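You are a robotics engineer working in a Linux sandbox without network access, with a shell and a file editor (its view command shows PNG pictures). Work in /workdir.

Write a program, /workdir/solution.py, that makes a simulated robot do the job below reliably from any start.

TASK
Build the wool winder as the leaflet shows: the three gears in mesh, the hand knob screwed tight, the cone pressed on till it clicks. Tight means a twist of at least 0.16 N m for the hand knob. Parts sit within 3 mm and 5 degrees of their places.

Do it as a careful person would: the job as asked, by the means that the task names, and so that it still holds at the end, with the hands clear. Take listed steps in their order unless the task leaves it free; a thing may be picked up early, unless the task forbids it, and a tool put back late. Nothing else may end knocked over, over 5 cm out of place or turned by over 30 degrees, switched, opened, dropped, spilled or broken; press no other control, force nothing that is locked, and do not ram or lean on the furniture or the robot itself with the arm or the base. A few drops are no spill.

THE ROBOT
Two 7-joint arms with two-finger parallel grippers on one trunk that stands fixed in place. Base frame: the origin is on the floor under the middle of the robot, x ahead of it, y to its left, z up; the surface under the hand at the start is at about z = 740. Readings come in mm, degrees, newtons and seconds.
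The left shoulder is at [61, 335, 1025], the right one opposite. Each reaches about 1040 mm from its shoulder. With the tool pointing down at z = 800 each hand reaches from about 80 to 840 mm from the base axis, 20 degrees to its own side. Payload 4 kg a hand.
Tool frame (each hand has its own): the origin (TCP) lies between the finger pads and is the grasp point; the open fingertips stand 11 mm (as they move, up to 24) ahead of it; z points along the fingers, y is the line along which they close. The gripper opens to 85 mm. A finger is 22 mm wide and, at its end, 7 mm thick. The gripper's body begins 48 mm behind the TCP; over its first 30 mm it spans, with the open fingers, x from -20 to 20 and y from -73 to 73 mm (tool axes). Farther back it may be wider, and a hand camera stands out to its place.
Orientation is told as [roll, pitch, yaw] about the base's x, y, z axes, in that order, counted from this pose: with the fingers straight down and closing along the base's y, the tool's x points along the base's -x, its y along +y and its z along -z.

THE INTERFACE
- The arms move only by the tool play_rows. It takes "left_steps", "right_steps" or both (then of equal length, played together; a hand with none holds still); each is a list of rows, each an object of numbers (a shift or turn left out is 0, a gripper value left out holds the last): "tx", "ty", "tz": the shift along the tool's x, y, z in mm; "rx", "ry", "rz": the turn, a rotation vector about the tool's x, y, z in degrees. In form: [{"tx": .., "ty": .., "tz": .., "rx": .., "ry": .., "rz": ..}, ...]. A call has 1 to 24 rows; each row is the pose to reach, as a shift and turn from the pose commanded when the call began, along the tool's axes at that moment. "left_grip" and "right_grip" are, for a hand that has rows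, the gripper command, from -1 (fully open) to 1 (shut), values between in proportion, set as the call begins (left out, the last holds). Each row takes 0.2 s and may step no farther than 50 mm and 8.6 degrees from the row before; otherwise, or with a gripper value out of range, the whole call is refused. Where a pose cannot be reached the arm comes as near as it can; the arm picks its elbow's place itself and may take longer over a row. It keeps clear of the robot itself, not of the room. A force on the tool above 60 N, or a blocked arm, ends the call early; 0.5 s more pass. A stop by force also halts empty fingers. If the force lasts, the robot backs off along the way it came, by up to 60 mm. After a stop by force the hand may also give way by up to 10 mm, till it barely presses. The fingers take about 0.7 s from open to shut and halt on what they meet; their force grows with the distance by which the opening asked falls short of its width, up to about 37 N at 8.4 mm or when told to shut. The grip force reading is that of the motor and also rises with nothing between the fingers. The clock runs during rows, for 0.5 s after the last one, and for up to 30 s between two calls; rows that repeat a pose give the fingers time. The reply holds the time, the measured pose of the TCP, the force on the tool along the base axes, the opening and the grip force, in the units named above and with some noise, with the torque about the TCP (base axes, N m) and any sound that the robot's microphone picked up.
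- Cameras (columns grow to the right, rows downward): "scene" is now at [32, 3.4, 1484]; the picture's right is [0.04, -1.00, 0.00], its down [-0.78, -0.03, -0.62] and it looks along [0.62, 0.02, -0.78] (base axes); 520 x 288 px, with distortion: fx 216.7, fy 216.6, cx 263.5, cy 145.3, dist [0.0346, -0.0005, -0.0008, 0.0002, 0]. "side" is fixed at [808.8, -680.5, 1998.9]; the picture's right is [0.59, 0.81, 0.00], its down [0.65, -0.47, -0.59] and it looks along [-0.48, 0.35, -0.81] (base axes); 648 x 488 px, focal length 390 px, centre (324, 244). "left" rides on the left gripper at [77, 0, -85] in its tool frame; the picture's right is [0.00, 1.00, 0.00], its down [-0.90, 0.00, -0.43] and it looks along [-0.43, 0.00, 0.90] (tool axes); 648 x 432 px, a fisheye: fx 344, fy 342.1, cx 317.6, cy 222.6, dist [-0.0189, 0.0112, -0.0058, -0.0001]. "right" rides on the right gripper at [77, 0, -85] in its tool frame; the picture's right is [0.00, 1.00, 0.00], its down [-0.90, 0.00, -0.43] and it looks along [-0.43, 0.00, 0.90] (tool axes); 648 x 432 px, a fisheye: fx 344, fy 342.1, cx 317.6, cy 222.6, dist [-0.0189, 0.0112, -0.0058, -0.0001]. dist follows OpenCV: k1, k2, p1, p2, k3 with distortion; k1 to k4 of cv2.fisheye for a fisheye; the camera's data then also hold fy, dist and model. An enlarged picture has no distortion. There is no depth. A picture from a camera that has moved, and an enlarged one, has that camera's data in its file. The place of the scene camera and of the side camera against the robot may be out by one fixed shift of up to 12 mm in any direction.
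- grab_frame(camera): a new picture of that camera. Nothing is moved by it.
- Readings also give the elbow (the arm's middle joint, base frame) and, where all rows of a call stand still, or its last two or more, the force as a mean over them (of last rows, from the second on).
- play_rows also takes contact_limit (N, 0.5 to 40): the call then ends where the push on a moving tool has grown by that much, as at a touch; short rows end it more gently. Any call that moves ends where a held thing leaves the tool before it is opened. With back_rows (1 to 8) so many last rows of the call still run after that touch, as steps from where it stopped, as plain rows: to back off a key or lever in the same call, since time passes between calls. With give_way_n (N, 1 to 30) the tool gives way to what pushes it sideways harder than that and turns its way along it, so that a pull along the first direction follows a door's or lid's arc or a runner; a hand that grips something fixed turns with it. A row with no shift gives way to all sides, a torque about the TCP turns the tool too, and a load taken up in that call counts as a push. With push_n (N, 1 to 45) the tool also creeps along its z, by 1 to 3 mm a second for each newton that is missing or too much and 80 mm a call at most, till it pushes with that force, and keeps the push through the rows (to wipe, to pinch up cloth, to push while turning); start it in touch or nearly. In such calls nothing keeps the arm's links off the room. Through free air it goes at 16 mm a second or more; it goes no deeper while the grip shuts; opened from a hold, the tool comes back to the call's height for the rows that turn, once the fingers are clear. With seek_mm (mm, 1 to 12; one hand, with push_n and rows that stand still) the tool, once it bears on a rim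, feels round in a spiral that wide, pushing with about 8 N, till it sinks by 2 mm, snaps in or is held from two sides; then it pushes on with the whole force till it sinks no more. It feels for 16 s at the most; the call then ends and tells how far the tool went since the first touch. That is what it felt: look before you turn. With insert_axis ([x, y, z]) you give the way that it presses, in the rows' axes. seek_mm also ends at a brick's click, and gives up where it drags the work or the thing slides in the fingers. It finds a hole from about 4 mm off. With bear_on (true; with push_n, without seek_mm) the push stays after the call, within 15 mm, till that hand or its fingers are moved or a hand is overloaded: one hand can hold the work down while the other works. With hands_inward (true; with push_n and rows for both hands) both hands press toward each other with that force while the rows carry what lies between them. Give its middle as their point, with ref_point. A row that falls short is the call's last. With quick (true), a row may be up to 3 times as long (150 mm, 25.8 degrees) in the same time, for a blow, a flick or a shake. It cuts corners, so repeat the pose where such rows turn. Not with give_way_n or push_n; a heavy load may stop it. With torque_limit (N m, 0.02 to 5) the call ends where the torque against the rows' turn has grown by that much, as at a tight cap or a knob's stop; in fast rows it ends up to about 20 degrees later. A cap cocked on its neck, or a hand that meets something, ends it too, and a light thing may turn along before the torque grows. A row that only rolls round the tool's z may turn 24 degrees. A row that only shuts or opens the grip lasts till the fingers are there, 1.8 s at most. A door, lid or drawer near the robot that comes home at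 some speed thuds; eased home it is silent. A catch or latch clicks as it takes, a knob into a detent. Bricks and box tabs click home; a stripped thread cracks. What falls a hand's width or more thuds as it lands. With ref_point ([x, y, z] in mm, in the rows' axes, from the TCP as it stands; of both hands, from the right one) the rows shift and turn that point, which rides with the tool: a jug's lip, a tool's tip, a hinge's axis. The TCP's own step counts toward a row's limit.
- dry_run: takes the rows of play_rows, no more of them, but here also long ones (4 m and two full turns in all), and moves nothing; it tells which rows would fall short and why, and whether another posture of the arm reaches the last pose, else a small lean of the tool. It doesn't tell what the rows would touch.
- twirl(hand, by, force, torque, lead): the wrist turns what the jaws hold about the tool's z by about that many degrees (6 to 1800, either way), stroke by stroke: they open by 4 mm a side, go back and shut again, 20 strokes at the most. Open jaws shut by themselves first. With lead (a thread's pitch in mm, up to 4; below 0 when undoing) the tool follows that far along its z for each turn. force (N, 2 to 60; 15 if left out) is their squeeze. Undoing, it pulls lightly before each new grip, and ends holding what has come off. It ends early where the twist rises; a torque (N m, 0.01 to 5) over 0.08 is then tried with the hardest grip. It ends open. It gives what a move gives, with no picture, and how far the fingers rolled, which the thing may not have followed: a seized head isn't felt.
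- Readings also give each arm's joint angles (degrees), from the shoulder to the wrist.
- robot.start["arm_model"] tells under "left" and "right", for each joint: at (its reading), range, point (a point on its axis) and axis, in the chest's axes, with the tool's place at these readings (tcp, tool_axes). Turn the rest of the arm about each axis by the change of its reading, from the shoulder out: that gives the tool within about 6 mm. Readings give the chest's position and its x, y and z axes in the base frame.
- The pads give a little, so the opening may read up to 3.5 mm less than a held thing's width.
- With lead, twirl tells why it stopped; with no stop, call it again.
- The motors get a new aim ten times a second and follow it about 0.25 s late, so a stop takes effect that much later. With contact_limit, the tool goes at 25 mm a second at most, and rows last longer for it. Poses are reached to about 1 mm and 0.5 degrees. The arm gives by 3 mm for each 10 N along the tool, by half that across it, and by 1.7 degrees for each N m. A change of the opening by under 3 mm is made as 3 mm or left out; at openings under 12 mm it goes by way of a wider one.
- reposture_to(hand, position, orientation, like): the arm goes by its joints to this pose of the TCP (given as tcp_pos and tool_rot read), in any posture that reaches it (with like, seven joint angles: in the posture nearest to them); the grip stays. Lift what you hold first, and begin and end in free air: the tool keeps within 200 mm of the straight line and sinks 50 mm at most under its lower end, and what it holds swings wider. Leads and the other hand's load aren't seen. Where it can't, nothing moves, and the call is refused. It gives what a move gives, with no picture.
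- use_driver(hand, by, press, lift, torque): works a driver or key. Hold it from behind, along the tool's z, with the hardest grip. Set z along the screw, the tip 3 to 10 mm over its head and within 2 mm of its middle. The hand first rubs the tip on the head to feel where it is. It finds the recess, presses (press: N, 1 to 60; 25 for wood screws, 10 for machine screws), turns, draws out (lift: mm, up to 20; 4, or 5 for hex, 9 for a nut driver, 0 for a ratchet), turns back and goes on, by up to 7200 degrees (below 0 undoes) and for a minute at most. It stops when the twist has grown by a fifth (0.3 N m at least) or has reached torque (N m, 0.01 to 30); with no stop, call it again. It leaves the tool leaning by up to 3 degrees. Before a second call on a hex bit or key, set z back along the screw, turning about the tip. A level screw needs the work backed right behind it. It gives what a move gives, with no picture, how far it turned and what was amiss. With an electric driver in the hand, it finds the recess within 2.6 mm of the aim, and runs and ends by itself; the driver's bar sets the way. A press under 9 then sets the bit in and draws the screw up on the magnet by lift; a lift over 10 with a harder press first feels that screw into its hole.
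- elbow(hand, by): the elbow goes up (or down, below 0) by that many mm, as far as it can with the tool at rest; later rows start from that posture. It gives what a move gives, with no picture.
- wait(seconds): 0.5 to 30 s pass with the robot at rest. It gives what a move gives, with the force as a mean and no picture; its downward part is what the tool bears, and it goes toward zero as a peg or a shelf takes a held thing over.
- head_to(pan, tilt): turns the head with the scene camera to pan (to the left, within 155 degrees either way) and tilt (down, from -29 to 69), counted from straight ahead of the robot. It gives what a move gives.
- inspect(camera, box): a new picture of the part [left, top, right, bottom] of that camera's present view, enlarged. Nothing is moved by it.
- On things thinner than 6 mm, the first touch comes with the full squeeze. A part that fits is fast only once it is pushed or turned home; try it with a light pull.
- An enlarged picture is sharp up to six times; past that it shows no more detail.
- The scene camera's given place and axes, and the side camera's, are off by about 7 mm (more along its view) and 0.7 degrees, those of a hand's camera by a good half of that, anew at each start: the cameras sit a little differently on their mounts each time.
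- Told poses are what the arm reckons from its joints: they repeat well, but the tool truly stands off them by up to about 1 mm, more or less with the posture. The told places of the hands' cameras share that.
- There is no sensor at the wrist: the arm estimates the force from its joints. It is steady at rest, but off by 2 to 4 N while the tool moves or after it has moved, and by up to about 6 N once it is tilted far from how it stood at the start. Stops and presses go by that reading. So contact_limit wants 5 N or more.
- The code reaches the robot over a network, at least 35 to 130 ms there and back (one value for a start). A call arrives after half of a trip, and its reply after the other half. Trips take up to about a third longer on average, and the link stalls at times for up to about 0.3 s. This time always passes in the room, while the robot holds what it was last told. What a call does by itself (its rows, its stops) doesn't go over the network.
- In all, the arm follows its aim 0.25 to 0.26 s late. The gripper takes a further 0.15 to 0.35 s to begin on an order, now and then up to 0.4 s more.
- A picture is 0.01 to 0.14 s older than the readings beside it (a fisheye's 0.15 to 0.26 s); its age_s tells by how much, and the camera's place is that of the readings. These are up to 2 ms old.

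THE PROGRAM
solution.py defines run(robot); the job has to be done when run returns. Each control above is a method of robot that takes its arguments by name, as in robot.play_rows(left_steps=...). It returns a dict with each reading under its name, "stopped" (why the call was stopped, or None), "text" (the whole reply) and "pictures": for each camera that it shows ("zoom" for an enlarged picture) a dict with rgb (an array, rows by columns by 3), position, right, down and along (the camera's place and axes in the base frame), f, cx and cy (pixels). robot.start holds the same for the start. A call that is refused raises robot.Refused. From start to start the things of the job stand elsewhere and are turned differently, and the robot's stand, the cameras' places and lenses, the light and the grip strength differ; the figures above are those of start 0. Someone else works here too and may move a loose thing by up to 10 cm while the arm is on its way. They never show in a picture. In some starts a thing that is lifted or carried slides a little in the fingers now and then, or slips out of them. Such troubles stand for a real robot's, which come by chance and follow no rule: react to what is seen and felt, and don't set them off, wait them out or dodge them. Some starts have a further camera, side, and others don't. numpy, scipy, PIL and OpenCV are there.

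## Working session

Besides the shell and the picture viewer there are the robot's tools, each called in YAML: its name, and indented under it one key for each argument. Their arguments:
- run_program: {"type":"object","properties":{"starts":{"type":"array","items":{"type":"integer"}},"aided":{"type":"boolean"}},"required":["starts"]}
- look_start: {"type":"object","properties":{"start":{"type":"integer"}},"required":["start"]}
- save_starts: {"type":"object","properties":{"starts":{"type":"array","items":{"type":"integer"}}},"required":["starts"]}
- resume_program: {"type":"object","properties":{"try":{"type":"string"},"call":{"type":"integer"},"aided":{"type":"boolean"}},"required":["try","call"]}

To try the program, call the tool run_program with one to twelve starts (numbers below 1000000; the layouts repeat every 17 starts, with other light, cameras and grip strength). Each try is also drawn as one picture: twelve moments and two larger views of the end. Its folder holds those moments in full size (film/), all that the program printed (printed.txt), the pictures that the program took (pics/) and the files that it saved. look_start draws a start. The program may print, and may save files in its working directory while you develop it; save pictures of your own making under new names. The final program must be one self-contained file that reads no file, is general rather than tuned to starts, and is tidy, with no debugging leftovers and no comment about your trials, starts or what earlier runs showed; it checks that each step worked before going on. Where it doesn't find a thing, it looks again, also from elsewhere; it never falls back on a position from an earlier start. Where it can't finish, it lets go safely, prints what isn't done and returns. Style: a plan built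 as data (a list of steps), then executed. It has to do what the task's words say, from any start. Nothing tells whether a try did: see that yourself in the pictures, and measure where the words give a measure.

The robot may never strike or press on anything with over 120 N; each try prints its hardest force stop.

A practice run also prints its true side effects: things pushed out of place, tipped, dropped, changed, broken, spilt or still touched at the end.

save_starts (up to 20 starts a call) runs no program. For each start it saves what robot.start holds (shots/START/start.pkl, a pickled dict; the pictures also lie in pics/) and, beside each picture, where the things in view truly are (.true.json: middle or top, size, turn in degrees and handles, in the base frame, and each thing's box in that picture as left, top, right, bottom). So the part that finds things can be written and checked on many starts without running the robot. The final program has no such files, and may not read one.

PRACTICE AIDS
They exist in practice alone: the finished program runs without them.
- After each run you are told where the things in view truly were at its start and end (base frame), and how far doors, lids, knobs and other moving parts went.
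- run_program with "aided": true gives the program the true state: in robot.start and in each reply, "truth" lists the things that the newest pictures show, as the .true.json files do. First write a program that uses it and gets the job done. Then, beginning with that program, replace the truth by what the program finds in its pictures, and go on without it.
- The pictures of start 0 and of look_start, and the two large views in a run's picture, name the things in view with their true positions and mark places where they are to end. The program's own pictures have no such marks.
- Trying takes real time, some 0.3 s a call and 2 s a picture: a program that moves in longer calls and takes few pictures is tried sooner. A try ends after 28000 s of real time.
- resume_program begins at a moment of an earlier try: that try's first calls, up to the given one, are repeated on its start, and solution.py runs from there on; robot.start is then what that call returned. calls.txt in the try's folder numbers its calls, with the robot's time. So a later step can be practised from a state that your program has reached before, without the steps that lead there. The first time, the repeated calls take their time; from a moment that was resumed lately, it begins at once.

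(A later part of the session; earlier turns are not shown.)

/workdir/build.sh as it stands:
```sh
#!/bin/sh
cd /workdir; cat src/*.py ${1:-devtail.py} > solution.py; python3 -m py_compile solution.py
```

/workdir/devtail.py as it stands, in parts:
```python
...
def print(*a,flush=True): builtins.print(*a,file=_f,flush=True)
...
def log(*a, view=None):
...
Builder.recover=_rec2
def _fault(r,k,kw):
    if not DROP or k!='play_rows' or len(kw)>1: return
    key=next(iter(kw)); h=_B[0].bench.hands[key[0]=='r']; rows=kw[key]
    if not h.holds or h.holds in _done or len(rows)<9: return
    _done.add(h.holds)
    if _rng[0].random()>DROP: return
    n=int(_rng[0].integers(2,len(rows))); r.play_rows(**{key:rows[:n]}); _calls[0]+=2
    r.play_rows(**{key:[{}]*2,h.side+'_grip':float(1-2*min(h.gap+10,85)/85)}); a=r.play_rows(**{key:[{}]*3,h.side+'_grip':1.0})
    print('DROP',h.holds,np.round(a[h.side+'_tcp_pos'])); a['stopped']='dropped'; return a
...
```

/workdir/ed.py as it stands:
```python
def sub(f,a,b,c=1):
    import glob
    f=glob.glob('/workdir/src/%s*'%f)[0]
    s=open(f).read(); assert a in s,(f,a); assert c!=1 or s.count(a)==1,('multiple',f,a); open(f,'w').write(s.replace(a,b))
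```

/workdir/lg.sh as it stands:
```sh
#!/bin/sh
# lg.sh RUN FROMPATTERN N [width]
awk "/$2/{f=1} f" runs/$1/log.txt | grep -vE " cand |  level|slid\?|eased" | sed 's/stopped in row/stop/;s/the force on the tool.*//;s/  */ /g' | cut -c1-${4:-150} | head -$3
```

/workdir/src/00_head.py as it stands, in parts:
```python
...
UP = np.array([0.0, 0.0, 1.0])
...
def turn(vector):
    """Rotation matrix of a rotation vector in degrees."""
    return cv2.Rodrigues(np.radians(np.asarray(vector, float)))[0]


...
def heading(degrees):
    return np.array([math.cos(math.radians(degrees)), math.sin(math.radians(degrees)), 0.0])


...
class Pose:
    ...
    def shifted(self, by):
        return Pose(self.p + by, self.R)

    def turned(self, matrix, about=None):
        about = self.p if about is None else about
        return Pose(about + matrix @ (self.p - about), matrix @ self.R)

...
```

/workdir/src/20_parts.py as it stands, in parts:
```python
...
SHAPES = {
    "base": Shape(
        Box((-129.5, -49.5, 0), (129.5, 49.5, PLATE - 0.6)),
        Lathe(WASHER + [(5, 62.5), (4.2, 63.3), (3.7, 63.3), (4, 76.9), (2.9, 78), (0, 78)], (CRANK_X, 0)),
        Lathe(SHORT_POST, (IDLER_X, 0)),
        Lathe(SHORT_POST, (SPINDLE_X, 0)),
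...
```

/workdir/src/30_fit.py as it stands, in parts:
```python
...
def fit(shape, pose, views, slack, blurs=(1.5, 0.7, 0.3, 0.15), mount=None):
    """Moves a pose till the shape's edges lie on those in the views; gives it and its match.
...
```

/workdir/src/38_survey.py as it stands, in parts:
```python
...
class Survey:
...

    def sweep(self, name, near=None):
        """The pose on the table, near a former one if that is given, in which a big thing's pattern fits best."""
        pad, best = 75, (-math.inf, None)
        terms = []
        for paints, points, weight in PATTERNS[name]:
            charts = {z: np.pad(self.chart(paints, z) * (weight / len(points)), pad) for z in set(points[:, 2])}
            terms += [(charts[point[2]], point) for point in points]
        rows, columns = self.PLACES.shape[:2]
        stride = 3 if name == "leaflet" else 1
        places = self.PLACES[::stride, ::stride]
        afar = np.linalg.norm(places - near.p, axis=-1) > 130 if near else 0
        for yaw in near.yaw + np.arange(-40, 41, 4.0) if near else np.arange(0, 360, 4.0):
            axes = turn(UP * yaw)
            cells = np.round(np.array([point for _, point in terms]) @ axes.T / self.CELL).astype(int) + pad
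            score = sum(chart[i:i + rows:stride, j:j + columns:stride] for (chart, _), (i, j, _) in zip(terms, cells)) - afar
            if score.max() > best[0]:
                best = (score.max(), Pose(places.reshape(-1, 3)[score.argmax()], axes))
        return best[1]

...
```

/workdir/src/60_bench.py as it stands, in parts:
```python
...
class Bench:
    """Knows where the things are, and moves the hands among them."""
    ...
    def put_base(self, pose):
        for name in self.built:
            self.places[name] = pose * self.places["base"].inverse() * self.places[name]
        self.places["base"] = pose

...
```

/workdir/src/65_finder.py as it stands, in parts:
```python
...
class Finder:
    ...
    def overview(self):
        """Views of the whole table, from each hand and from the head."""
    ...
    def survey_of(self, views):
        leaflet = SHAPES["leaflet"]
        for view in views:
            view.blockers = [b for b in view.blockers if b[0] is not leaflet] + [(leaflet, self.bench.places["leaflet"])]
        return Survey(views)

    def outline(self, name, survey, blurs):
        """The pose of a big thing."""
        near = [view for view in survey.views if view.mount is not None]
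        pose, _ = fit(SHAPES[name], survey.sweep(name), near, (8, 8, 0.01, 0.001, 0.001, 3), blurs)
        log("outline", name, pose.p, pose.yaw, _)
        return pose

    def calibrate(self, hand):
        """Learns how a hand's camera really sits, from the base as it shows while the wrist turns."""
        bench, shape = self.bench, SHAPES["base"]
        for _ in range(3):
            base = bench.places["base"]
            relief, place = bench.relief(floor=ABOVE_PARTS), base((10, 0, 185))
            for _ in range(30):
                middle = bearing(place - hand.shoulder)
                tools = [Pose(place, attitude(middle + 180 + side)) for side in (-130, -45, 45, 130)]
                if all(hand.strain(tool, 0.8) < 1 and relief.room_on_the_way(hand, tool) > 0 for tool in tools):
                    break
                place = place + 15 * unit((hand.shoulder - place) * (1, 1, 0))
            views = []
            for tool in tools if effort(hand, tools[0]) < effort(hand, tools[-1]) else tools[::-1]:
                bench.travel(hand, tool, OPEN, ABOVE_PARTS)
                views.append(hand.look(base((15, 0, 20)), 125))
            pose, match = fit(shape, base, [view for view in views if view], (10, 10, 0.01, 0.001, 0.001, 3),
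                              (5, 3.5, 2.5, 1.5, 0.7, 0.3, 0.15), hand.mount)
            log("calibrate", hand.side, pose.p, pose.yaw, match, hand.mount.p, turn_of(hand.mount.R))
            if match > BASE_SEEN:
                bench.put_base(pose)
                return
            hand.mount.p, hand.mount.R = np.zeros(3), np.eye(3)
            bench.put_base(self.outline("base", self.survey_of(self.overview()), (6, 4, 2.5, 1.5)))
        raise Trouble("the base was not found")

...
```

```bash
cd /workdir; python3 - <<'E'
from ed import sub
sub('38','''    def sweep(self, name, near=None):
        """The pose on the table, near a former one if that is given, in which a big thing's pattern fits best."""''','''    def sweep(self, name, near=None, blanks=()):
        """The pose in which a big thing's pattern fits best: near a former pose if one is given, and away from blanks."""''')
sub('38','''        afar = np.linalg.norm(places - near.p, axis=-1) > 130 if near else 0
''','''        malus = sum(0.5 * (np.linalg.norm(places - blank, axis=-1) < 60) for blank in blanks)
        if near:
            malus = malus + (np.linalg.norm(places - near.p, axis=-1) > 130)
''')
sub('38',' - afar',' - malus')
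sub('65','''    def outline(self, name, survey, blurs):''','''    def outline(self, name, survey, blurs, blanks=()):''')
sub('65','survey.sweep(name), near','survey.sweep(name, blanks=blanks), near')
sub('65','''        bench, shape = self.bench, SHAPES["base"]
        for _ in range(3):
''','''        bench, shape, blanks = self.bench, SHAPES["base"], []
        slack, blurs = (10, 10, 0.01, 0.001, 0.001, 3), (5, 3.5, 2.5, 1.5, 0.7, 0.3, 0.15)
        for _ in range(4):
''')
sub('65','''            pose, match = fit(shape, base, [view for view in views if view], (10, 10, 0.01, 0.001, 0.001, 3),
                              (5, 3.5, 2.5, 1.5, 0.7, 0.3, 0.15), hand.mount)
''','''            views = [view for view in views if view]
            pose, match = fit(shape, base, views, slack, blurs, hand.mount)
            twin, twin_match = fit(shape, pose.turned(turn(UP * 180)), views, slack, blurs[2:])
            log("twin", twin_match)
            if twin_match > match:
                pose, match = fit(shape, twin, views, slack, blurs, hand.mount)
''')
sub('65','''            bench.put_base(self.outline("base", self.survey_of(self.overview()), (6, 4, 2.5, 1.5)))
''','''            bench.put_base(self.outline("base", self.survey_of(self.overview()), (6, 4, 2.5, 1.5), blanks))
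            blanks.append(bench.places["base"].p)
''')
s=open('devtail.py').read()
s=s.replace('''def _fault(''','''JOLT=0.0
_acc=Bench.accept
def _acc2(s,name):
    _acc(s,name)
    if JOLT and _rng[0].random()<JOLT and name!='yarn guide':
        b=s.places['base']; d=heading(_rng[0].uniform(0,360))*_rng[0].uniform(8,60); print('JOLT',d.round())
        s.put_base(b.shifted(d).turned(turn(UP*_rng[0].uniform(-12,12))))
Bench.accept=_acc2
def _fault(''',1)
open('devtail.py','w').write(s)
E
sed -i 's/^DROP=.*/DROP=0.4/; s/^JOLT=.*/JOLT=0.15/' devtail.py; ./build.sh; sed -n '/def calibrate/,/def find_base/p' src/65_finder.py
```

```text
    def calibrate(self, hand):
        """Learns how a hand's camera really sits, from the base as it shows while the wrist turns."""
        bench, shape, blanks = self.bench, SHAPES["base"], []
        slack, blurs = (10, 10, 0.01, 0.001, 0.001, 3), (5, 3.5, 2.5, 1.5, 0.7, 0.3, 0.15)
        for _ in range(4):
            base = bench.places["base"]
            relief, place = bench.relief(floor=ABOVE_PARTS), base((10, 0, 185))
            for _ in range(30):
                middle = bearing(place - hand.shoulder)
                tools = [Pose(place, attitude(middle + 180 + side)) for side in (-130, -45, 45, 130)]
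                if all(hand.strain(tool, 0.8) < 1 and relief.room_on_the_way(hand, tool) > 0 for tool in tools):
                    break
                place = place + 15 * unit((hand.shoulder - place) * (1, 1, 0))
            views = []
            for tool in tools if effort(hand, tools[0]) < effort(hand, tools[-1]) else tools[::-1]:
                bench.travel(hand, tool, OPEN, ABOVE_PARTS)
                views.append(hand.look(base((15, 0, 20)), 125))
            views = [view for view in views if view]
            pose, match = fit(shape, base, views, slack, blurs, hand.mount)
            twin, twin_match = fit(shape, pose.turned(turn(UP * 180)), views, slack, blurs[2:])
            log("twin", twin_match)
            if twin_match > match:
                pose, match = fit(shape, twin, views, slack, blurs, hand.mount)
            log("calibrate", hand.side, pose.p, pose.yaw, match, hand.mount.p, turn_of(hand.mount.R))
            if match > BASE_SEEN:
                bench.put_base(pose)
                return
            hand.mount.p, hand.mount.R = np.zeros(3), np.eye(3)
            bench.put_base(self.outline("base", self.survey_of(self.overview()), (6, 4, 2.5, 1.5), blanks))
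            blanks.append(bench.places["base"].p)
        raise Trouble("the base was not found")

    def find_base(self):
```

run_program:
  starts: [101,104,106,108,110,112,115,117]
  aided: true

```text
start 101: the program ran to its end; ended at 469 s after 183 calls; force stops 0; side effects: none; picture: runs/024_start101/film.png
truly, at the start (base frame, mm): winder base middle [734.0, 43.0, 779.0], turned -82.0 degrees; large crank gear middle [738.0, 302.0, 769.0], turned 126.0 degrees; idler gear middle [605.0, 340.0, 760.0], turned 79.0 degrees; spindle gear middle [608.0, 241.0, 778.0], turned -19.0 degrees; thrust ring middle [705.0, -290.0, 757.0], turned -86.0 degrees; platter middle [729.0, -196.0, 758.0], turned 105.0 degrees; yarn guide middle [747.0, -323.0, 789.0], turned -6.0 degrees; hand knob middle [527.0, -236.0, 748.0], turned 123.0 degrees; winding cone middle [638.0, -194.0, 793.0], turned -86.0 degrees; winder parts board middle [701.0, -235.0, 752.0], turned -86.0 degrees; gear board middle [698.0, 309.0, 744.0], turned -99.0 degrees
truly, at the end (base frame, mm): winder base middle [734.0, 43.0, 779.0], turned -82.0 degrees; large crank gear middle [725.0, 111.0, 777.0], turned -82.0 degrees; idler gear middle [714.0, 212.0, 760.0], turned 12.0 degrees; spindle gear middle [608.0, 241.0, 778.0], turned -19.0 degrees; thrust ring middle [705.0, -290.0, 757.0], turned -86.0 degrees; platter middle [729.0, -196.0, 758.0], turned 105.0 degrees; yarn guide middle [747.0, -323.0, 789.0], turned -6.0 degrees; hand knob middle [527.0, -236.0, 748.0], turned 123.0 degrees; winding cone middle [638.0, -194.0, 793.0], turned -86.0 degrees
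VERDICT [('idler gear', 178), ('spindle gear', 275), ('thrust ring', 403), ('hand knob', 403), ('platter', 200), ('winding cone', 226), ('yarn guide', 257)]
DROP crank gear [707. 232. 849.]
crank gear: the left hand was stopped on its way: dropped
JOLT [10. 55.  0.]
DROP idler gear [716. 185. 874.]
...
idler gear: no way to take it was found
idler gear: no way to take it was found
Stopped, gave up on the idler gear. Not done: idler gear, spindle gear, thrust ring, hand knob, platter, windi

start 104: the program ran to its end; ended at 3116 s after 1197 calls; force stops 0; side effects: ww cone on the floor; picture: runs/024_start104/film.png
truly, at the start (base frame, mm): winder base middle [580.0, 30.0, 779.0], turned 29.0 degrees; large crank gear middle [664.0, 338.0, 769.0], turned -78.0 degrees; idler gear middle [563.0, 331.0, 760.0], turned -10.0 degrees; spindle gear middle [605.0, 214.0, 778.0], turned 152.0 degrees; thrust ring middle [640.0, -280.0, 757.0], turned -90.0 degrees; platter middle [696.0, -163.0, 758.0], turned -132.0 degrees; yarn guide middle [697.0, -377.0, 750.0], turned -51.0 degrees; hand knob middle [485.0, -253.0, 748.0], turned 148.0 degrees; winding cone middle [554.0, -195.0, 764.0], turned 42.0 degrees; winder parts board middle [640.0, -225.0, 752.0], turned -90.0 degrees; gear board middle [629.0, 310.0, 744.0], turned -78.0 degrees
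truly, at the end (base frame, mm): winder base middle [580.0, 30.0, 779.0], turned 29.0 degrees; large crank gear middle [520.0, -3.0, 777.0], turned 28.0 degrees; idler gear middle [585.0, 33.0, 768.0], turned -35.0 degrees; spindle gear middle [617.0, 50.0, 786.0], turned 137.0 degrees; thrust ring middle [520.0, -3.0, 800.0], turned -73.0 degrees; platter middle [617.0, 50.0, 795.0], turned -118.0 degrees; yarn guide middle [697.0, -377.0, 750.0], turned -51.0 degrees; hand knob middle [520.0, -3.0, 812.0], turned 54.0 degrees; winding cone middle [-435.0, -356.0, 16.0], turned -137.0 degrees
VERDICT [('winding cone', 1404), ('yarn guide', 463)]
JOLT [-50.  33.   0.]
spindle gear: the base did not show where it had been
DROP hand knob [523. -92. 854.]
hand knob: the right hand was stopped on its way: dropped
...
winding cone: the winding cone was not found
winding cone: the winding cone was not found
Stopped, gave up on the winding cone. Not done: winding cone, yarn guide

start 106: the program ran to its end; ended at 765 s after 290 calls; force stops 0; side effects: none; picture: runs/024_start106/film.png
truly, at the start (base frame, mm): winder base middle [580.0, -85.0, 779.0], turned 2.0 degrees; large crank gear middle [732.0, 287.0, 769.0], turned -80.0 degrees; idler gear middle [547.0, 298.0, 760.0], turned 52.0 degrees; spindle gear middle [594.0, 41.0, 753.0], turned -171.0 degrees; thrust ring middle [640.0, -380.0, 757.0], turned -90.0 degrees; platter middle [695.0, -285.0, 758.0], turned -90.0 degrees; yarn guide middle [651.0, -418.0, 789.0], turned 1.0 degrees; hand knob middle [501.0, -339.0, 748.0], turned 34.0 degrees; winding cone middle [551.0, -268.0, 764.0], turned 157.0 degrees; winder parts board middle [640.0, -325.0, 752.0], turned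 -90.0 degrees; gear board middle [640.0, 202.0, 744.0], turned -92.0 degrees
truly, at the end (base frame, mm): winder base middle [580.0, -85.0, 779.0], turned 2.0 degrees; large crank gear middle [512.0, -87.0, 777.0], turned 2.0 degrees; idler gear middle [587.0, -85.0, 768.0], turned 15.0 degrees; spindle gear middle [623.0, -83.0, 786.0], turned -143.0 degrees; thrust ring middle [512.0, -87.0, 800.0], turned -75.0 degrees; platter middle [623.0, -83.0, 795.0], turned -59.0 degrees; yarn guide middle [690.0, -81.0, 797.0], turned -81.0 degrees; hand knob middle [512.0, -87.0, 812.0], turned 45.0 degrees; winding cone middle [623.0, -83.0, 850.0], turned -61.0 degrees
VERDICT ok
DROP hand knob [ 485. -111.  866.]
hand knob: the right hand was stopped on its way: dropped

start 108: the program ran to its end; ended at 757 s after 292 calls; force stops 0; side effects: none; picture: runs/024_start108/film.png
truly, at the start (base frame, mm): winder base middle [559.0, 62.0, 779.0], turned -166.0 degrees; large crank gear middle [740.0, 359.0, 769.0], turned 113.0 degrees; idler gear middle [614.0, 348.0, 760.0], turned -36.0 degrees; spindle gear middle [610.0, 277.0, 778.0], turned 101.0 degrees; thrust ring middle [640.0, -280.0, 757.0], turned -90.0 degrees; platter middle [695.0, -185.0, 758.0], turned -90.0 degrees; yarn guide middle [651.0, -329.0, 781.0], turned -141.0 degrees; hand knob middle [492.0, -260.0, 748.0], turned 3.0 degrees; winding cone middle [491.0, -150.0, 760.0], turned 102.0 degrees; winder parts board middle [640.0, -225.0, 752.0], turned -90.0 degrees; gear board middle [638.0, 302.0, 744.0], turned -84.0 degrees
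truly, at the end (base frame, mm): winder base middle [559.0, 62.0, 779.0], turned -166.0 degrees; large crank gear middle [625.0, 79.0, 777.0], turned -166.0 degrees; idler gear middle [552.0, 60.0, 768.0], turned -75.0 degrees; spindle gear middle [518.0, 52.0, 786.0], turned 86.0 degrees; thrust ring middle [625.0, 79.0, 800.0], turned -144.0 degrees; platter middle [518.0, 52.0, 795.0], turned -61.0 degrees; yarn guide middle [453.0, 35.0, 797.0], turned 140.0 degrees; hand knob middle [625.0, 79.0, 812.0], turned 3.0 degrees; winding cone middle [518.0, 52.0, 850.0], turned -34.0 degrees
VERDICT ok
DROP thrust ring [608.  60. 862.]
thrust ring: the right hand was stopped on its way: dropped
DROP yarn guide [437.  18. 875.]
yarn guide: the right hand was stopped on its way: dropped

start 110: the program ran to its end; ended at 465 s after 213 calls; force stops 0; side effects: none; picture: runs/024_start110/film.png
truly, at the start (base frame, mm): winder base middle [529.0, 71.0, 779.0], turned -166.0 degrees; large crank gear middle [629.0, 314.0, 769.0], turned -173.0 degrees; idler gear middle [498.0, 385.0, 760.0], turned -106.0 degrees; spindle gear middle [537.0, 261.0, 778.0], turned -78.0 degrees; thrust ring middle [588.0, -292.0, 757.0], turned -97.0 degrees; platter middle [654.0, -204.0, 758.0], turned -97.0 degrees; yarn guide middle [657.0, -305.0, 790.0], turned -97.0 degrees; hand knob middle [430.0, -234.0, 748.0], turned -108.0 degrees; winding cone middle [526.0, -200.0, 764.0], turned 141.0 degrees; winder parts board middle [595.0, -237.0, 752.0], turned -97.0 degrees; gear board middle [596.0, 319.0, 744.0], turned -78.0 degrees
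truly, at the end (base frame, mm): winder base middle [529.0, 71.0, 779.0], turned -166.0 degrees; large crank gear middle [595.0, 87.0, 777.0], turned -166.0 degrees; idler gear middle [523.0, 69.0, 768.0], turned -128.0 degrees; spindle gear middle [488.0, 61.0, 786.0], turned -94.0 degrees; thrust ring middle [595.0, 87.0, 800.0], turned -81.0 degrees; platter middle [654.0, -204.0, 758.0], turned -97.0 degrees; yarn guide middle [657.0, -305.0, 790.0], turned -97.0 degrees; hand knob middle [614.0, 108.0, 776.0], turned -72.0 degrees; winding cone middle [528.0, -198.0, 764.0], turned 66.0 degrees; gear board middle [596.0, 319.0, 744.0], turned -78.0 degrees
VERDICT [('hand knob', 46), ('platter', 315), ('winding cone', 276), ('yarn guide', 421)]
DROP hand knob [614. 108. 868.]
hand knob: the left hand was stopped on its way: dropped
hand knob: no way to take it was found
hand knob: no way to take it was found
...
hand knob: no way to take it was found
hand knob: no way to take it was found
Stopped, gave up on the hand knob. Not done: hand knob, platter, winding cone, yarn guide

start 112: the program ran to its end; ended at 934 s after 377 calls; force stops 0; side effects: none; picture: runs/024_start112/film.png
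truly, at the start (base frame, mm): winder base middle [672.0, -59.0, 779.0], turned 107.0 degrees; large crank gear middle [588.0, -273.0, 769.0], turned 92.0 degrees; idler gear middle [730.0, -350.0, 760.0], turned 90.0 degrees; spindle gear middle [730.0, -260.0, 778.0], turned 90.0 degrees; thrust ring middle [666.0, 291.0, 757.0], turned 87.0 degrees; platter middle [594.0, 168.0, 758.0], turned 131.0 degrees; yarn guide middle [758.0, 323.0, 789.0], turned -84.0 degrees; hand knob middle [814.0, 270.0, 748.0], turned 76.0 degrees; winding cone middle [738.0, 211.0, 764.0], turned -62.0 degrees; wool winder leaflet middle [396.0, -88.0, 873.0], turned 93.0 degrees; gear board middle [660.0, -305.0, 744.0], turned 90.0 degrees
truly, at the end (base frame, mm): winder base middle [672.0, -59.0, 779.0], turned 107.0 degrees; large crank gear middle [693.0, -124.0, 777.0], turned 107.0 degrees; idler gear middle [670.0, -53.0, 768.0], turned 69.0 degrees; spindle gear middle [659.0, -18.0, 786.0], turned 106.0 degrees; thrust ring middle [693.0, -124.0, 800.0], turned -23.0 degrees; platter middle [660.0, -18.0, 795.0], turned 135.0 degrees; yarn guide middle [639.0, 46.0, 797.0], turned -87.0 degrees; hand knob middle [692.0, -124.0, 812.0], turned -57.0 degrees; winding cone middle [659.0, -18.0, 850.0], turned 105.0 degrees
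VERDICT ok
DROP crank gear [ 626. -190.  883.]
crank gear: the right hand was stopped on its way: dropped
DROP idler gear [ 718. -251.  865.]
idler gear: the right hand was stopped on its way: dropped
...
winding cone: the left hand was stopped on its way: dropped
DROP yarn guide [719. 190. 868.]
yarn guide: the left hand was stopped on its way: dropped

start 115: the program ran to its end; ended at 1365 s after 604 calls; force stops 0; side effects: none; picture: runs/024_start115/film.png
truly, at the start (base frame, mm): winder base middle [569.0, -167.0, 779.0], turned -18.0 degrees; large crank gear middle [677.0, 222.0, 769.0], turned -169.0 degrees; idler gear middle [557.0, 242.0, 760.0], turned -63.0 degrees; spindle gear middle [619.0, 84.0, 778.0], turned 39.0 degrees; thrust ring middle [638.0, -435.0, 757.0], turned -95.0 degrees; platter middle [700.0, -345.0, 758.0], turned -95.0 degrees; yarn guide middle [707.0, -446.0, 790.0], turned -95.0 degrees; hand knob middle [545.0, -382.0, 756.0], turned -166.0 degrees; winding cone middle [586.0, -330.0, 793.0], turned -95.0 degrees; winder parts board middle [642.0, -380.0, 752.0], turned -95.0 degrees; gear board middle [621.0, 165.0, 744.0], turned -90.0 degrees
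truly, at the end (base frame, mm): winder base middle [569.0, -168.0, 779.0], turned -19.0 degrees; large crank gear middle [505.0, -146.0, 777.0], turned -12.0 degrees; idler gear middle [576.0, -169.0, 768.0], turned -122.0 degrees; spindle gear middle [661.0, -62.0, 770.0], turned 5.0 degrees; thrust ring middle [638.0, -435.0, 757.0], turned -95.0 degrees; platter middle [700.0, -345.0, 758.0], turned -95.0 degrees; yarn guide middle [707.0, -446.0, 790.0], turned -95.0 degrees; hand knob middle [545.0, -382.0, 756.0], turned -166.0 degrees; winding cone middle [586.0, -330.0, 793.0], turned -95.0 degrees
VERDICT [('spindle gear', 132), ('thrust ring', 321), ('hand knob', 246), ('platter', 190), ('winding cone', 160), ('yarn guide', 244)]
survey: the base was not found
spindle gear: it does not go on
spindle gear: it does not go on
spindle gear: the base did not show where it had been
...
spindle gear: it does not go on
spindle gear: it does not go on
Stopped, gave up on the spindle gear. Not done: spindle gear, thrust ring, hand knob, platter, winding cone, y

start 117: the program ran to its end; ended at 825 s after 326 calls; force stops 0; side effects: none; picture: runs/024_start117/film.png
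truly, at the start (base frame, mm): winder base middle [523.0, 97.0, 779.0], turned 80.0 degrees; large crank gear middle [652.0, 445.0, 769.0], turned -40.0 degrees; idler gear middle [485.0, 451.0, 760.0], turned 107.0 degrees; spindle gear middle [513.0, 285.0, 778.0], turned -164.0 degrees; thrust ring middle [565.0, -241.0, 757.0], turned -83.0 degrees; platter middle [608.0, -141.0, 758.0], turned -83.0 degrees; yarn guide middle [614.0, -244.0, 789.0], turned 148.0 degrees; hand knob middle [514.0, -273.0, 756.0], turned -40.0 degrees; winding cone middle [498.0, -157.0, 764.0], turned -40.0 degrees; winder parts board middle [559.0, -187.0, 752.0], turned -83.0 degrees; gear board middle [584.0, 359.0, 744.0], turned -90.0 degrees
truly, at the end (base frame, mm): winder base middle [523.0, 97.0, 779.0], turned 80.0 degrees; large crank gear middle [511.0, 30.0, 777.0], turned 82.0 degrees; idler gear middle [524.0, 104.0, 768.0], turned 65.0 degrees; spindle gear middle [531.0, 139.0, 786.0], turned -171.0 degrees; thrust ring middle [511.0, 30.0, 800.0], turned -78.0 degrees; platter middle [531.0, 139.0, 795.0], turned -64.0 degrees; yarn guide middle [542.0, 205.0, 797.0], turned 159.0 degrees; hand knob middle [511.0, 30.0, 812.0], turned -35.0 degrees; winding cone middle [531.0, 139.0, 850.0], turned 160.0 degrees; gear board middle [584.0, 359.0, 744.0], turned -90.0 degrees
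VERDICT ok
JOLT [ 35. -19.   0.]
hand knob: the base did not show where it had been
DROP winding cone [444.  17. 892.]
winding cone: the right hand was stopped on its way: dropped
...
DROP yarn guide [441. -24. 886.]
yarn guide: the right hand was stopped on its way: dropped
yarn guide: the base did not show where it had been
```

```bash
cd /workdir; grep -E "outline|calibrate|twin|survey|JOLT|DROP" runs/024_start115/log.txt | cut -c1-170; grep -hE "twin|calibrate" runs/024_start1{01,04,06,08,10,12,17}/log.txt | cut -c1-150; grep -E "outline|calibrate" runs/023_start98/log.txt | cut -c1-170
```

```text
#2 c17 t35 outline leaflet [ 901.43 -108.44  740.  ] -94.77 0.12 
#3 c17 t35 outline base [ 563.64 -159.9   740.  ] -16.17 0.14 
#5 c26 t58 twin 0.11 
#6 c26 t58 calibrate right [ 567.12 -166.1   740.  ] -18.15 0.15 [-1.22  7.28 -5.52] [-0.45 -0.34 -0.2 ] 
#10 c41 t90 outline base [ 558.11 -151.88  740.  ] -18.82 0.06 
#14 c51 t112 twin 0.09 
#15 c51 t112 calibrate right [ 561.43 -158.61  740.  ] -18.62 0.11 [-0.75  0.17 -4.52] [0.01 0.26 0.15] 
#18 c66 t143 outline base [606.61 121.5  740.  ] -0.56 0.04 
#19 c75 t166 twin 0.09 
#20 c75 t166 calibrate right [606.26 121.85 740.  ] -0.44 0.1 [ 3.35  3.21 -8.95] [-0.32 -0.64 -0.39] 
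#22 c90 t196 outline base [ 489.28 -137.71  740.  ] 166.19 0.09 
#25 c99 t217 twin 0.07 
#26 c99 t217 calibrate right [ 492.77 -140.52  740.  ] -17.52 0.08 [-2.71  3.41 -6.61] [-0.13  0.13  0.1 ] 
#30 c116 t259 outline base [ 620.16 -174.72  740.  ] -14.4 0.05 
survey: the base was not found
#32 c131 t286 outline leaflet [ 902.17 -108.09  740.  ] -94.47 0.14 
#33 c131 t286 outline base [ 562.02 -162.22  740.  ] -18.09 0.17 
#35 c140 t308 twin 0.12 
#36 c140 t308 calibrate right [ 568.1  -166.94  740.  ] -18.93 0.21 [-2.16  6.26 -1.92] [-0.66 -0.15 -0.02] 
#40 c153 t349 twin 0.07 
#41 c153 t349 calibrate left [ 568.58 -166.82  740.  ] -18.28 0.3 [ 0.34 -2.53 -3.41] [-0.49 -0.2  -0.08] 
#42 c153 t349 outline gear board [622.49 166.66 740.  ] 89.96 0.33 
#43 c153 t349 outline parts board [ 643.93 -381.58  740.  ] -95.12 0.28 
#3 c24 t53 twin 0.12 
#4 c24 t53 calibrate right [735.49  43.62 740.  ] -82.6 0.36 [-2.25  2.74  2.87] [-0.44  0.23  0.12] 
#5 c35 t82 twin 0.12 
#6 c35 t82 calibrate left [733.38  43.8  740.  ] -82.56 0.35 [0.69 0.74 5.91] [-0.61 -0.18 -0.08] 
#3 c24 t55 twin 0.12 
#4 c24 t55 calibrate right [579.84  28.97 740.  ] 29.23 0.36 [ 2.07 -4.49  1.58] [-0.5  -0.32 -0.18] 
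#5 c35 t85 twin 0.12 
#6 c35 t85 calibrate left [578.43  28.13 740.  ] 28.62 0.36 [ 2.88 -4.52  3.37] [0.01 0.26 0.02] 
#4 c25 t55 twin 0.12 
#5 c25 t55 calibrate right [578.73 -84.57 740.  ] 2.15 0.33 [ 3.34  1.4  -6.71] [-0.34  0.44  0.09] 
#7 c36 t85 twin 0.11 
#8 c36 t85 calibrate left [578.51 -84.35 740.  ] 2.24 0.34 [ 0.12 -0.2  -1.28] [-0.33  0.53  0.26] 
#3 c25 t53 twin 0.11 
#4 c25 t53 calibrate right [559.52  62.7  740.  ] -165.04 0.35 [ 0.27  0.34 -6.4 ] [-0.2   0.1   0.08] 
#7 c36 t81 twin 0.13 
#8 c36 t81 calibrate left [560.93  61.76 740.  ] -165.74 0.4 [ 1.61 -1.7  -5.28] [-0.26  0.39  0.14] 
#3 c24 t52 twin 0.12 
#4 c24 t52 calibrate right [529.49  71.74 740.  ] -165.97 0.39 [-0.1  -0.99 -6.83] [-0.59  0.01  0.  ] 
#5 c35 t80 twin 0.1 
#6 c35 t80 calibrate left [530.6   72.13 740.  ] -166.17 0.4 [-1.48 -1.66  3.35] [-0.16  0.31  0.17] 
#3 c27 t60 twin 0.16 
#4 c27 t60 calibrate right [672.03 -58.93 740.  ] 107.61 0.37 [ 4.71 -0.99  0.9 ] [-0.46  0.18  0.03] 
#5 c39 t92 twin 0.11 
#6 c39 t92 calibrate left [671.09 -58.86 740.  ] 107.42 0.31 [ 2.61  1.77 -6.43] [-0.31 -0.05 -0.12] 
#3 c24 t52 twin 0.11 
#4 c24 t52 calibrate right [522.97  95.82 740.  ] 79.76 0.37 [-0.51  2.38  0.12] [-0.15  0.27  0.17] 
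#6 c35 t79 twin 0.11 
#7 c35 t79 calibrate left [522.34  96.61 740.  ] 79.24 0.37 [-0.2  -2.1   4.49] [0.72 0.43 0.18] 
#3 c18 t36 outline leaflet [ 902.56 -116.27  740.  ] -95.24 0.08 
#4 c18 t36 outline base [ 565.45 -169.29  740.  ] -17.7 0.13 
#6 c27 t58 calibrate right [ 568.41 -165.77  740.  ] -18.2 0.36 [ 1.94 -2.93 -4.3 ] [-0.46 -0.05 -0.09] 
#9 c40 t98 calibrate left [ 568.76 -166.71  740.  ] -18.17 0.31 [-0.16  6.08  4.63] [-0.37  0.12  0.09] 
#10 c40 t98 outline gear board [621.25 165.11 740.  ] 90.16 0.36 
#11 c40 t98 outline parts board [ 642.21 -380.71  740.  ] -94.46 0.4 
```

```bash
cd /workdir; ./lg.sh 024_start115 "grasp crank" 60 170
```

```text
#139 c177 t418 grasp crank gear left ('end', 19, 0, 0) [60. 0.11 -0.01] 48.0 0.64 None 
#141 c181 t430 confirm crank gear [676.28 221.93 748.32] 0.18 [-0.29 -0.87 -0.17] 0.76 |err [-1. -0. 0.] tilt 0
#143 c184 t436 confirm crank gear [676.31 221.84 748.61] 0.16 [ 0.02 -0.1 0.29] 0.78 |err [-1. -0. 1.] tilt 0
#144 c185 t439 gap 24.0 24.0 [ 0.01 0.38 -0.13] 
#145 c187 t440 held [ 0.66 0.3 42.92] [ 0.13 0.43 -0.07] [-0.12 -0.14 0.03] 0.78 24.0 22.95 
#146 c190 t448 base [ 568.67 -166.49 739.85] -18.31 [ 0.09 0.33 -0.15] 0.59 |err [-0. 1. -0.] tilt 0
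#147 c191 t448 held [-0.03 -1. 43.54] [ 0.19 -0.1 0.28] [ 0.11 0.17 -0.03] 0.75 24.0 22.68 
#148 c194 t452 held [ 0.05 -0.78 42.97] [ 0.01 0.1 -0.07] [-0.07 -0.04 0.03] 0.73 24.0 22.9 
#149 c196 t459 lower 0.53 [0.1 0.2 2. ] 24.0 stop 11 (left hand): 
#150 c200 t464 base [ 568.67 -166.94 739.82] -18.43 [-0. -0.46 -0.18] 0.4 |err [-0. 0. -0.] tilt 0
#151 c200 t464 POST crank gear [0.29 0.07 0.65] 0.28 0.22 0.76 1 |err [-0. 1. 1.] tilt 0
crank gear: in place
#152 c200 t464 grasp idler gear left ('end', 13.5, 12, 0) [-135. 12.03 -0.03] 44.0 1.9 None 
#153 c200 t464 posture left [58.6, 58.5, 32.4, 51.3, -27.9, 76.3, -64.3] 122.15 24.16 
#157 c203 t471 confirm idler gear [556.88 242.35 748.25] 0.06 [0.44 0.25 0.18] 0.77 |err [-0. 0. 1.] tilt 0
#161 c206 t476 confirm idler gear [557.12 242.29 748.24] 0.03 [ 0.25 -0.06 -0.01] 0.72 |err [0. 0. 1.] tilt 0
#162 c207 t479 gap 19.2 20.0 [ 0.42 -0.06 0.85] 
#163 c209 t481 held [-3.41 -0.7 37.66] [-0.02 -0.09 -0.43] [ 0.42 -0.16 -2.15] 0.7 19.2 11.59 
#164 c209 t481 posture left [41.3, 42.6, 38.5, 101.5, -24.5, 38.4, -38.6] 208.48 60.23 
#165 c212 t492 unwound left [ 554.2 238.4 1154.4] 100 0 [9.9, 27.6, -0.7, 50.3, 0.2, 102.0, 80.5] 
#166 c215 t499 base [ 568.6 -166.87 740.05] -18.31 [-0.07 0.08 0.05] 0.63 |err [-0. 0. 0.] tilt 0
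#167 c215 t499 mate -0.19 0.88 
#168 c216 t499 held [-3.75 -0.34 37.63] [-0.04 -0.11 0.04] [-0.02 -0. 0.3 ] 0.7 19.2 12.06 
#169 c219 t503 held [-3.83 -0.41 37.22] [-0.05 0.08 -0.19] [-0.06 -0.09 0.03] 0.69 19.2 12.24 
#170 c220 t507 lower 1.31 [0.9 1.8 4.8] 18.5 None 
#171 c224 t512 base [ 568.6 -167.07 739.86] -18.35 [ 0. -0.2 -0.14] 0.62 |err [-0. -0. -0.] tilt 0
#172 c224 t512 POST idler gear [-0.1 0.17 1.15] 0.41 -18.41 0.76 1 |err [-0. -0. 2.] tilt 0
idler gear: in place
#173 c224 t512 grasp spindle gear right ('end', 36, 0, 0) [-45. 0.1 0.12] 38.0 1.3 None 
#177 c229 t529 confirm spindle gear [618.15 84.04 750.1 ] 0.37 [0.1 0.04 2.19] 0.72 |err [-1. -0. 3.] tilt 0
#180 c232 t535 confirm spindle gear [617.88 85.05 752.54] 0.33 [-0.26 1.01 2.44] 0.73 |err [-1. 1. 5.] tilt 0
#181 c234 t539 gap 13.9 14.0 [-0.34 -0.42 -1.86] 
#182 c236 t540 held [-0.26 0.04 58.43] [ 0.05 -0.35 0.07] [-0.55 0.17 0.07] 0.66 13.9 26.98 
#183 c238 t545 base [ 567.98 -165.58 740.36] -18.75 [-0.62 1.5 0.36] 0.23 |err [-1. 1. 0.] tilt 0
#184 c238 t545 mate -0.11 0.72 
#185 c239 t545 held [ 0.2 -0.28 58.75] [ 0.28 -0.25 -0.34] [ 0.1 -0.09 0.15] 0.64 13.9 26.26 
#186 c242 t548 held [ 0.13 -0.04 57.82] [-0.04 0.04 0.13] [ 0.05 0.07 -0.01] 0.63 13.9 27.66 
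#187 c243 t552 lower 5.08 [-0.9 0. 3. ] 13.9 stop 14 (right hand): 
#188 c246 t555 lower 4.98 [-0.5 0.2 1.6] 13.9 stop 5 (right hand): 
#189 c249 t559 lower 5.08 [0. 0.3 2.7] 13.9 stop 5 (right hand): 
#190 c252 t564 lower 5.18 [-0.9 1.9 1.2] 13.9 stop 5 (right hand): 
#191 c255 t568 lower 5.08 [-0.4 1.7 2.9] 13.9 stop 5 (right hand): 
#192 c258 t572 lower 5.08 [-0.5 -0.6 2.3] 13.9 stop 5 (right hand): 
#193 c261 t577 lower 5.18 [-0.4 0. 1.4] 13.9 stop 5 (right hand): 
#194 c262 t594 seek 4.79 [-0.2 -2.3 10.8] 13.7 
#195 c263 t595 lower 4.69 [ 0.8 -1.9 1.4] 13.7 stop 4 (right hand): 
#196 c264 t612 seek 4.49 [-0.5 0.7 9. ] 13.7 
#197 c265 t614 lower 4.39 [-0.2 1. 1.7] 13.7 stop 4 (right hand): 
spindle gear: it does not go on
#198 c268 t618 base [ 568.02 -165.27 740.41] -18.99 [0.04 0.31 0.41] 0.24 |err [-1. 2. 0.] tilt 0
#199 c268 t618 mate 0.28 0.72 
#200 c269 t618 held [ 0.06 -0.38 57.44] [-0.09 -0.03 -0.75] [ 0.14 -0.36 4.65] 0.63 13.7 27.16 
#201 c272 t621 held [-0.07 -0.37 57.41] [-0.09 -0.08 0.02] [ 0.06 0. -0.03] 0.61 13.7 27.95 
#202 c273 t625 lower 4.99 [-0.6 0.7 2.5] 13.7 stop 14 (right hand): 
#203 c276 t628 lower 4.89 [-0.9 0.6 2.7] 13.7 stop 5 (right hand): 
#204 c279 t632 lower 4.79 [-0.3 0.6 1.8] 13.7 stop 5 (right hand): 
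#205 c282 t637 lower 4.79 [0.9 0.4 3. ] 13.7 stop 5 (right hand): 
#206 c285 t641 lower 4.79 [-0.3 0.9 1.6] 13.7 stop 5 (right hand): 
#207 c288 t646 lower 4.89 [-1.3 1.3 2.1] 13.7 stop 5 (right hand): 
#208 c291 t650 lower 4.79 [-0.3 0. 1.8] 13.7 stop 5 (right hand): 
```

```bash
cd /workdir; ls; ls runs | tail -30; wc -l src/*.py; cat build.sh
```

```text
__pycache__
build.sh
colours.pkl
dev.py
devtail.py
ed.py
ev1.py
ev2.pkl
ev2.py
ev3.py
exptail.py
geo0.pkl
hand0.pkl
lg.sh
lib0.py
local.pkl
mock.py
mock2.py
mont.py
mount0.pkl
old_80_build.txt
ov.py
pickv.py
pics
prof.py
runs
shots
solution.py
src
src_v1
start0
survey.py
surveytail.py
t.py
t1.py
t2.py
t3.py
t4.py
t5.py
t6.py
v
021_start63
021_start64
022_start52
022_start55
022_start58
022_start61
022_start71
022_start73
022_start74
022_start77
023_start101
023_start85
023_start86
023_start88
023_start90
023_start92
023_start94
023_start95
023_start96
023_start97
023_start98
023_start99
024_start101
024_start104
024_start106
024_start108
024_start110
024_start112
024_start115
024_start117
   101 src/00_head.py
   200 src/10_shapes.py
    70 src/20_parts.py
   229 src/30_fit.py
   156 src/35_search.py
   159 src/38_survey.py
   376 src/45_arm.py
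   140 src/60_bench.py
   280 src/65_finder.py
   141 src/70_grasp.py
   135 src/80_build.py
   376 src/85_build.py
  2363 total
#!/bin/sh
cd /workdir; cat src/*.py ${1:-devtail.py} > solution.py; python3 -m py_compile solution.py
```

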